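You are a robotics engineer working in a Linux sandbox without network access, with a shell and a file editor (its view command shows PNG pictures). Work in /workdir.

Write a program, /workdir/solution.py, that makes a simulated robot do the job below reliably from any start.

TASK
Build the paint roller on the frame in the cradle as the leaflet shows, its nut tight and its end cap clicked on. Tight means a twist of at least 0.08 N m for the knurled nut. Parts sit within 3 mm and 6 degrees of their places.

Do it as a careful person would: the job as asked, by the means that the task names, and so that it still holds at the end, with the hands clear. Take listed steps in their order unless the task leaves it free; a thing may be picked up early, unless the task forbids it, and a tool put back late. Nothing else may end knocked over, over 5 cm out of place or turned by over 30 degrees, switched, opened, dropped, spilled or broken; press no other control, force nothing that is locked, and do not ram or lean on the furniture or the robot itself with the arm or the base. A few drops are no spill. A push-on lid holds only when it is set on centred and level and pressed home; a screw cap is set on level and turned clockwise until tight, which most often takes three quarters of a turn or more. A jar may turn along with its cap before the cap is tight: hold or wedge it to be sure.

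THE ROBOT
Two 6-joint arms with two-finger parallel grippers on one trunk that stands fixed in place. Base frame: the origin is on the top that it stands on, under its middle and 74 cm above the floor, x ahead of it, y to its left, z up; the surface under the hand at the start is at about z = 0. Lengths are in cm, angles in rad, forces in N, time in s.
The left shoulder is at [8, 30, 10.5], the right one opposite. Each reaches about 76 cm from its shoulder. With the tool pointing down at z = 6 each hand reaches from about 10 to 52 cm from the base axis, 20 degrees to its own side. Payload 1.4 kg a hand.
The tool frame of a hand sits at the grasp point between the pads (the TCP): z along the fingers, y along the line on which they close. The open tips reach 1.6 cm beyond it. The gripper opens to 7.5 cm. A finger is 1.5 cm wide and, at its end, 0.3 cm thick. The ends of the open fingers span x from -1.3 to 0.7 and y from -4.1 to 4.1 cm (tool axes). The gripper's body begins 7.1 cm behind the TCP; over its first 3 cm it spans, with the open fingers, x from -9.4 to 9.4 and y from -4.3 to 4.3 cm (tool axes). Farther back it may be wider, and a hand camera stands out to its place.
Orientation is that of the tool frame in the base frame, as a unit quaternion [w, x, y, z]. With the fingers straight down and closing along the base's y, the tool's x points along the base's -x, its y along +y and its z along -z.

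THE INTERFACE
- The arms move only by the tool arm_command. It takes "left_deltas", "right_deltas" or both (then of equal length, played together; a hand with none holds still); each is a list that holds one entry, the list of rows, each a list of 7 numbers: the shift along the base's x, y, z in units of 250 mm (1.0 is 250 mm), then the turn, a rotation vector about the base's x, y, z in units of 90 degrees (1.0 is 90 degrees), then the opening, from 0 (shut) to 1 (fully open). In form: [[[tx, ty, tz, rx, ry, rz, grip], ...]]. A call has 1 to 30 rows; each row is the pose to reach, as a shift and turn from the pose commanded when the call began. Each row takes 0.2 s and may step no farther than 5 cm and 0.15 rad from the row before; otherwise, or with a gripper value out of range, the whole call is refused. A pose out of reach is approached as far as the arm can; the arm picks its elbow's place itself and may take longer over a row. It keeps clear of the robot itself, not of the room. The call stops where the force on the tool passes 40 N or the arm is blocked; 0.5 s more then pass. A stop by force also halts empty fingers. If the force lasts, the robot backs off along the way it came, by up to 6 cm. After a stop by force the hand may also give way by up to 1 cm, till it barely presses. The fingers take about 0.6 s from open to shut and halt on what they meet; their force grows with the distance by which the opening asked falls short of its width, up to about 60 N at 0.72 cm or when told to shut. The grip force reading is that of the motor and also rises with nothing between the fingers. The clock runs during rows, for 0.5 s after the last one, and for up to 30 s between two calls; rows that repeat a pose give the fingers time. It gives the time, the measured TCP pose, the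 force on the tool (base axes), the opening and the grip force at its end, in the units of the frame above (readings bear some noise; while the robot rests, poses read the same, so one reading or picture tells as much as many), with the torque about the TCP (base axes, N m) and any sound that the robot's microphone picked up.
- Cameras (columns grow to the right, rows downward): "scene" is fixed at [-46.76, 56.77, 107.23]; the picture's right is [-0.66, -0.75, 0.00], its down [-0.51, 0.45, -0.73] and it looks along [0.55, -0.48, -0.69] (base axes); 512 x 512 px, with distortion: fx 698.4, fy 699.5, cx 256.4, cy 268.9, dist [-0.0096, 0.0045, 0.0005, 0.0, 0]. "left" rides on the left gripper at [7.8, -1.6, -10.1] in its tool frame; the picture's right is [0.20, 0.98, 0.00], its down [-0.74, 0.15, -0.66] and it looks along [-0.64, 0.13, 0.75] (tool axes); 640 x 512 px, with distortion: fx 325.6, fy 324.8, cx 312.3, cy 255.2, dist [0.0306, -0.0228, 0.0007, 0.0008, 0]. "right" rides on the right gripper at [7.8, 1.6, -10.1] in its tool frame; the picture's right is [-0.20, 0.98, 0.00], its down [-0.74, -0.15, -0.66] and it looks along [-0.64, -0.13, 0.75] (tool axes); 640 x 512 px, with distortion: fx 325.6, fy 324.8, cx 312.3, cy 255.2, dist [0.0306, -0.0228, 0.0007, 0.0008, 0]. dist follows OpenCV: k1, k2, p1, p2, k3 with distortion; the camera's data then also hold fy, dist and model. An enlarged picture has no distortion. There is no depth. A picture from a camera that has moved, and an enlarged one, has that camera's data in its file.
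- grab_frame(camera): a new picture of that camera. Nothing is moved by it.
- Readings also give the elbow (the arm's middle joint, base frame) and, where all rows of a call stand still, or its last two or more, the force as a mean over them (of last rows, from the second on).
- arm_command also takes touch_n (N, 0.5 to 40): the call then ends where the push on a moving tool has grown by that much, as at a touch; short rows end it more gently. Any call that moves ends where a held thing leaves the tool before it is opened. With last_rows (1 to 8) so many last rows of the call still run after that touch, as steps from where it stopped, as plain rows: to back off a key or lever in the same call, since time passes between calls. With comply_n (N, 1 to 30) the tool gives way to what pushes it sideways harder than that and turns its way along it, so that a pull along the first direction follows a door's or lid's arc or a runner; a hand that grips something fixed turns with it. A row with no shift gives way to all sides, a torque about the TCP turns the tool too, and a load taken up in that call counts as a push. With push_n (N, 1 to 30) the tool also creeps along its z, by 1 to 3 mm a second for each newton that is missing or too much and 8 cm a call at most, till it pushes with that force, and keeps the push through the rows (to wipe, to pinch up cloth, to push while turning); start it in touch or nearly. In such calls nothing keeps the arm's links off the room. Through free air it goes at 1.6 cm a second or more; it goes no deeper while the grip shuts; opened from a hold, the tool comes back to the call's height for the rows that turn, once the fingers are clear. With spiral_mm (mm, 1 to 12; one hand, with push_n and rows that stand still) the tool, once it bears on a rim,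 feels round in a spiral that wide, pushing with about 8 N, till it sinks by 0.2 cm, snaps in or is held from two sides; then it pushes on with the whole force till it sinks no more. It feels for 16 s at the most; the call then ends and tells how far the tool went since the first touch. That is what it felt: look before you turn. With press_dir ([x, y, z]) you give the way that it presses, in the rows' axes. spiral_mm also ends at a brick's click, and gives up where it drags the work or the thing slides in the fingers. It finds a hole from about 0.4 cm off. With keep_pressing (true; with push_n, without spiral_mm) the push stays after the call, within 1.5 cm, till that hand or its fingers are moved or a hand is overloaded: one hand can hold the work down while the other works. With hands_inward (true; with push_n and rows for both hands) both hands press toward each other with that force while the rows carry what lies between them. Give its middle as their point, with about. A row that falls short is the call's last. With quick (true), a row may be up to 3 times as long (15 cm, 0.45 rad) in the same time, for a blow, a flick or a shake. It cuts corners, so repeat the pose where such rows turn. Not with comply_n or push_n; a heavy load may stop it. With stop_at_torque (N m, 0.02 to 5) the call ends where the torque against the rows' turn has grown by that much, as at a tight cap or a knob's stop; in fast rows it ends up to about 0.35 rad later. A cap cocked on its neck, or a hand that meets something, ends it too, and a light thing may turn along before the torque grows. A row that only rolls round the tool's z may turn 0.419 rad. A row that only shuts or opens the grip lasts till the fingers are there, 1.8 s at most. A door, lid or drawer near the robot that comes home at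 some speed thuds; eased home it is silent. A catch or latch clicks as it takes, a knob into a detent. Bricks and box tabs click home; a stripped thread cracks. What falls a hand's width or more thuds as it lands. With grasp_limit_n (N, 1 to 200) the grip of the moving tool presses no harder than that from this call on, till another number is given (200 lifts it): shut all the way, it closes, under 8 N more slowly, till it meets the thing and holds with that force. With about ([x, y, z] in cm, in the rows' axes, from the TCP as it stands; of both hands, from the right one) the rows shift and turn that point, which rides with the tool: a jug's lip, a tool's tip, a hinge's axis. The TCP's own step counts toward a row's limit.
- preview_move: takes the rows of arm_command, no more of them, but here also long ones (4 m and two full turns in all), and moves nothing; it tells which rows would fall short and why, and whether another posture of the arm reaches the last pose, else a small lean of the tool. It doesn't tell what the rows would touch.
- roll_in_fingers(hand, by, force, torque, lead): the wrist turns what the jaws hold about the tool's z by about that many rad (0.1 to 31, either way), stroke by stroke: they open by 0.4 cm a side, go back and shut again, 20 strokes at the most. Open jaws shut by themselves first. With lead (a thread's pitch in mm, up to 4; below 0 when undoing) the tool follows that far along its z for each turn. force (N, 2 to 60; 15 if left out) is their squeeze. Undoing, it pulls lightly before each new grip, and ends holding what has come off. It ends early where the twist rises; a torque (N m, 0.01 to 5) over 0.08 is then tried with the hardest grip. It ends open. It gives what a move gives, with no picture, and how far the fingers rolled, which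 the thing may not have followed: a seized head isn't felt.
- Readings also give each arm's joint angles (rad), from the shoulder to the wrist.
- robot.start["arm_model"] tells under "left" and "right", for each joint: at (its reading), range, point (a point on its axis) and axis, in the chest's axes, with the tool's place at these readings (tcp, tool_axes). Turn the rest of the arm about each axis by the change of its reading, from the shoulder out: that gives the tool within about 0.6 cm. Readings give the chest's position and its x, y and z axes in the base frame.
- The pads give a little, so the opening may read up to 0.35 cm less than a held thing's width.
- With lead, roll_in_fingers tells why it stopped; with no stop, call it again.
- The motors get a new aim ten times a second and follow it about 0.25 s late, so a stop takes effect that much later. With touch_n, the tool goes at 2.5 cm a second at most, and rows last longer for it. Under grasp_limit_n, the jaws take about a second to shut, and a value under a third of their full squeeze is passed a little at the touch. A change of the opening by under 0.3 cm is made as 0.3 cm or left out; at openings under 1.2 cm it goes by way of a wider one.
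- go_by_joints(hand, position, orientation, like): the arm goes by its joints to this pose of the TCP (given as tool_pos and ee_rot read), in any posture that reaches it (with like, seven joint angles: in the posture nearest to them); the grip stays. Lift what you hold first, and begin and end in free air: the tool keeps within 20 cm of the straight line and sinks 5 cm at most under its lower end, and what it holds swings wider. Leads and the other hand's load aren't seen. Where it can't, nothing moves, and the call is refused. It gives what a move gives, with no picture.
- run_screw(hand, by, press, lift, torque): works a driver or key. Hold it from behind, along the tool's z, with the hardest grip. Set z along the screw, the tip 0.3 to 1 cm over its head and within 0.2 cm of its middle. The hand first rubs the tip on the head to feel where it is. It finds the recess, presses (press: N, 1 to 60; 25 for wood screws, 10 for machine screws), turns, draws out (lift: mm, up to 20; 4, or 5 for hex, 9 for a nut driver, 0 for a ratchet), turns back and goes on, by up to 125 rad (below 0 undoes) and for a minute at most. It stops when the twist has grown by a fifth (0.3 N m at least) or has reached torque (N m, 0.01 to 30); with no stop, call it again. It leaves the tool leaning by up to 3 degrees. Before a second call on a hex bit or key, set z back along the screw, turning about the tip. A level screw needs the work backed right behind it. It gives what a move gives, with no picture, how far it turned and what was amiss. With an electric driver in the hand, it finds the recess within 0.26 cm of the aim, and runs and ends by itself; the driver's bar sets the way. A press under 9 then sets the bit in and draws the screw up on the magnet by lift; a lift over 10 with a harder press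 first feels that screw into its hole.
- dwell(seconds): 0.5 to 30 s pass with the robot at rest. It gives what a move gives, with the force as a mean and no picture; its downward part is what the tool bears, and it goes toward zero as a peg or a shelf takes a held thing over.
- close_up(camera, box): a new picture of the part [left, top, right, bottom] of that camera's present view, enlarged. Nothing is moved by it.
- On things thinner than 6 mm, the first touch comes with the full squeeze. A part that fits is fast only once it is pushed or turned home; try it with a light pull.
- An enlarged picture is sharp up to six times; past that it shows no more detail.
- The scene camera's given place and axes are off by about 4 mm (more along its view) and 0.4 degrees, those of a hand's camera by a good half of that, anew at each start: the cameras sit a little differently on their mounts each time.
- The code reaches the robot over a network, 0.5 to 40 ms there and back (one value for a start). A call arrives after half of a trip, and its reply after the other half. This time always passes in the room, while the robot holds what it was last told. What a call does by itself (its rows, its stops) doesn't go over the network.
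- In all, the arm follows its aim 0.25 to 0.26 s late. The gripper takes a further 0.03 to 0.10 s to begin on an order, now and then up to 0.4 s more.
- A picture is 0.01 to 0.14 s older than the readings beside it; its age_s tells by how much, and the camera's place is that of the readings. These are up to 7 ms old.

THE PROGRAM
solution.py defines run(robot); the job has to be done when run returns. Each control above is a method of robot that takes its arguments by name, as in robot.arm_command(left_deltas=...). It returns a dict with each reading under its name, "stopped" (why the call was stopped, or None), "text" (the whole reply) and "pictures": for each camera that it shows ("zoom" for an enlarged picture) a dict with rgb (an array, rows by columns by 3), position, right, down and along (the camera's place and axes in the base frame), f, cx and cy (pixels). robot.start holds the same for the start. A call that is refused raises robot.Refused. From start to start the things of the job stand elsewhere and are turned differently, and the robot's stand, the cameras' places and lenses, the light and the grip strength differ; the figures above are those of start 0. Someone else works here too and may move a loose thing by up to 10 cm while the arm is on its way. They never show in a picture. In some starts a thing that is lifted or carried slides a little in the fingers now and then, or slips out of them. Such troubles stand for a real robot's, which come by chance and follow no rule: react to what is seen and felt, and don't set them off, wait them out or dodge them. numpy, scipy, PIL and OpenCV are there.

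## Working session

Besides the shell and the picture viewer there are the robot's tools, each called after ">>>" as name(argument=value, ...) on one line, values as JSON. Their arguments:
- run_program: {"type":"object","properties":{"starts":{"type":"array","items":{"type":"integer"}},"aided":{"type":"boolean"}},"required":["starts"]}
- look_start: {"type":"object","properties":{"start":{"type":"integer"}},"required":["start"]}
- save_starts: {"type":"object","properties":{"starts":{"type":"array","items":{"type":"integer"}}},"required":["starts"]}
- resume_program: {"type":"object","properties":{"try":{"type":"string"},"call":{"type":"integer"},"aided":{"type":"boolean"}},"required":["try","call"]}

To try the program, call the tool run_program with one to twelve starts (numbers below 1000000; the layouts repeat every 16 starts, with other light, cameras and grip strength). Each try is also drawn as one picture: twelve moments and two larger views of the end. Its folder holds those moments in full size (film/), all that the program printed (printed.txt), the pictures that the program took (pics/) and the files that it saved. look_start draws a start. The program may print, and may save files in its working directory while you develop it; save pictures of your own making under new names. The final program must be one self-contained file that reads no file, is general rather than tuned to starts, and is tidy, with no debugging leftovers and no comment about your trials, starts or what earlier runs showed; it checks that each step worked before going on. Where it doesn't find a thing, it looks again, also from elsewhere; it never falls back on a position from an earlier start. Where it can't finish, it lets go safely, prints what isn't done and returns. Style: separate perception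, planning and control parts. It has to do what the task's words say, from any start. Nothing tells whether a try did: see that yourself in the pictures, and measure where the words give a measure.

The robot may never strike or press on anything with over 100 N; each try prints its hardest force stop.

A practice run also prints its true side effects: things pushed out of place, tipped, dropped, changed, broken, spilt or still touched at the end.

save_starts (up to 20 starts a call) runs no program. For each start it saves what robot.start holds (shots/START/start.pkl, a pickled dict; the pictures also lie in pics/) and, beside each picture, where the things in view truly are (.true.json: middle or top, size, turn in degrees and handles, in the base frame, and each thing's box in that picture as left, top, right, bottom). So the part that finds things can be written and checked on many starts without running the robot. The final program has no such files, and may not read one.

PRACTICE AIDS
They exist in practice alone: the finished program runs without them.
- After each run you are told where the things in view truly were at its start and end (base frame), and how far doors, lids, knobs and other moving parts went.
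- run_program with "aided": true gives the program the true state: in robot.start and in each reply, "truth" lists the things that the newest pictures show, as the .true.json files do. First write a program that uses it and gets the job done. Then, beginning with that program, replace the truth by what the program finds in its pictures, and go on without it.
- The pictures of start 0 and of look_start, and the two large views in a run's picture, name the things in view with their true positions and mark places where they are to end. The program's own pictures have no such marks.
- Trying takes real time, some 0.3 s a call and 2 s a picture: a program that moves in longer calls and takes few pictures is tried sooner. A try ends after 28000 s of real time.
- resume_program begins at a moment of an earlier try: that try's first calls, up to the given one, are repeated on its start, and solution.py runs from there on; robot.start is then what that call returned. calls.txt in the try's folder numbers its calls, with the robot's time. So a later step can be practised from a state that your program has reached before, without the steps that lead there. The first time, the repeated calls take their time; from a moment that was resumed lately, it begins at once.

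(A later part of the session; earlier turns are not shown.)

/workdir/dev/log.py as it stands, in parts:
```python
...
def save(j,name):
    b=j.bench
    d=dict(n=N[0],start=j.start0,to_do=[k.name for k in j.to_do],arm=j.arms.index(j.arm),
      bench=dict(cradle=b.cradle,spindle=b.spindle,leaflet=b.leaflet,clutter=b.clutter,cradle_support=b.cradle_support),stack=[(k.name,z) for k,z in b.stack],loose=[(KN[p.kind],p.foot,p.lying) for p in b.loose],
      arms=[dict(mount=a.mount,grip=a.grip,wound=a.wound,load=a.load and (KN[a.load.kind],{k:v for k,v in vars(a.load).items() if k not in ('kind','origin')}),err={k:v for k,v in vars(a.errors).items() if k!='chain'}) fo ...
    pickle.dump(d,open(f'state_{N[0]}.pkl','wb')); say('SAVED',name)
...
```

View /tmp/a.png

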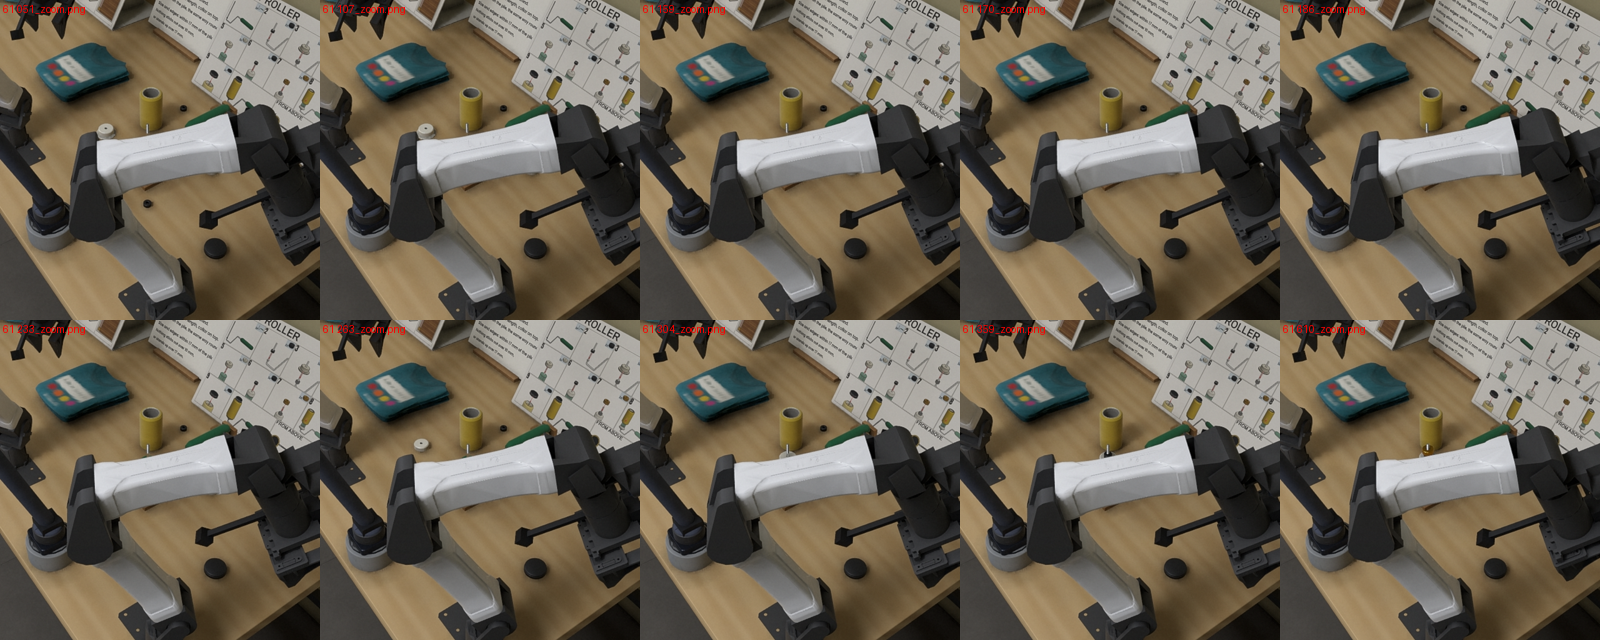

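View /tmp/b.png

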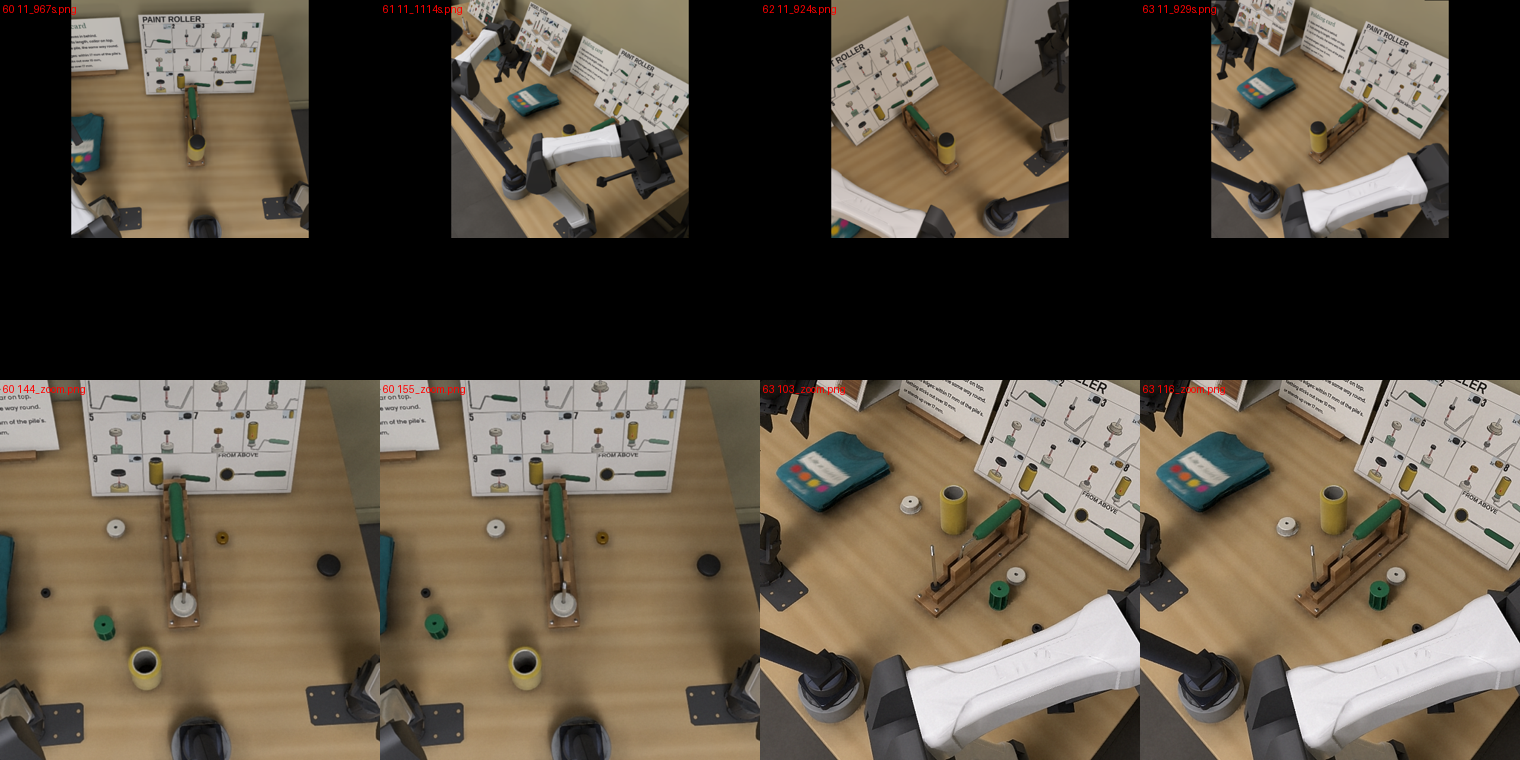

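```bash
cd /workdir && python3 - <<'EOF'
from PIL import Image, ImageDraw
import glob,os
w=320
fs=[glob.glob(f'runs/040_start61/pics/{n}_*.png')[0] for n in (165,180,192,240,248,251,256,278,354,355)]
W=Image.new('RGB',(5*w,2*w))
for i,f in enumerate(fs):
    im=Image.open(f).convert('RGB'); im.thumbnail((w,w))
    ImageDraw.Draw(im).text((3,3),os.path.basename(f),fill='red')
    W.paste(im,((i%5)*w,(i//5)*w))
W.save('/tmp/a.png')
EOF
```

```text
(no output)
```

View /tmp/a.png

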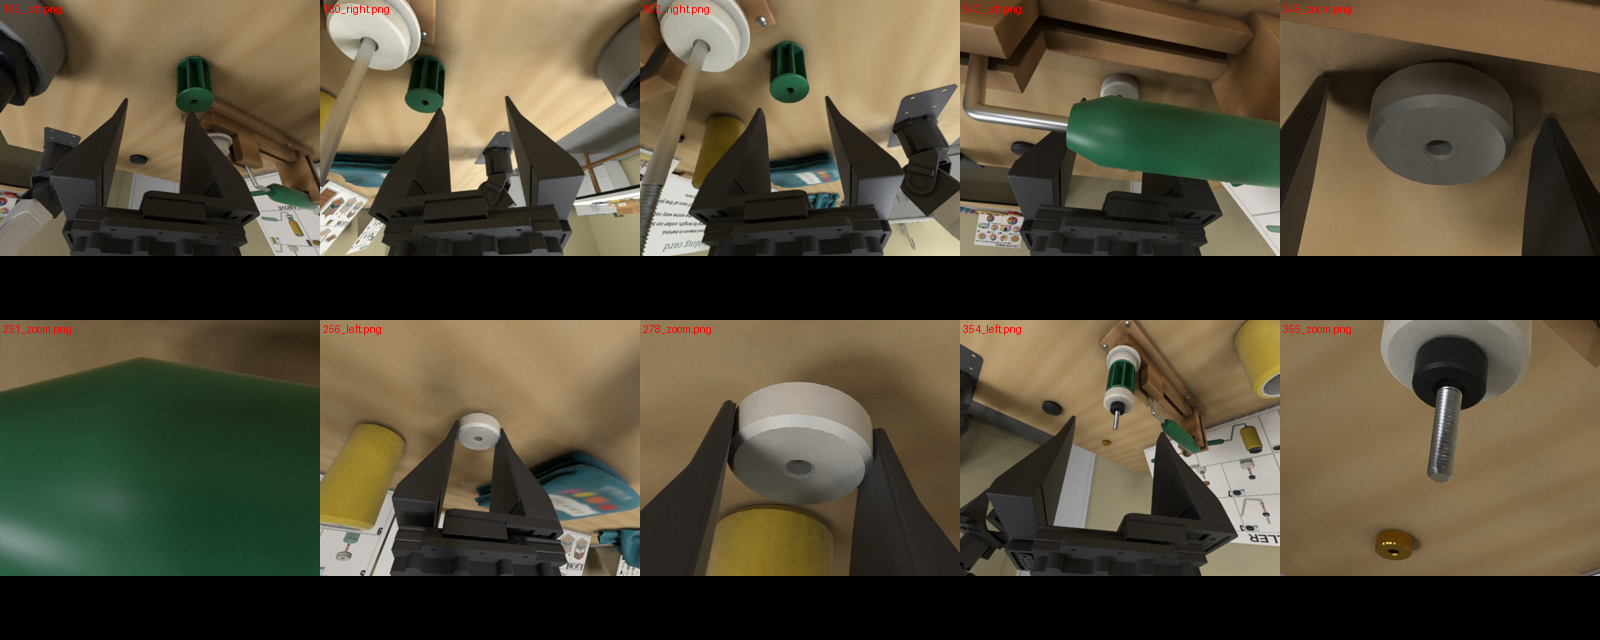

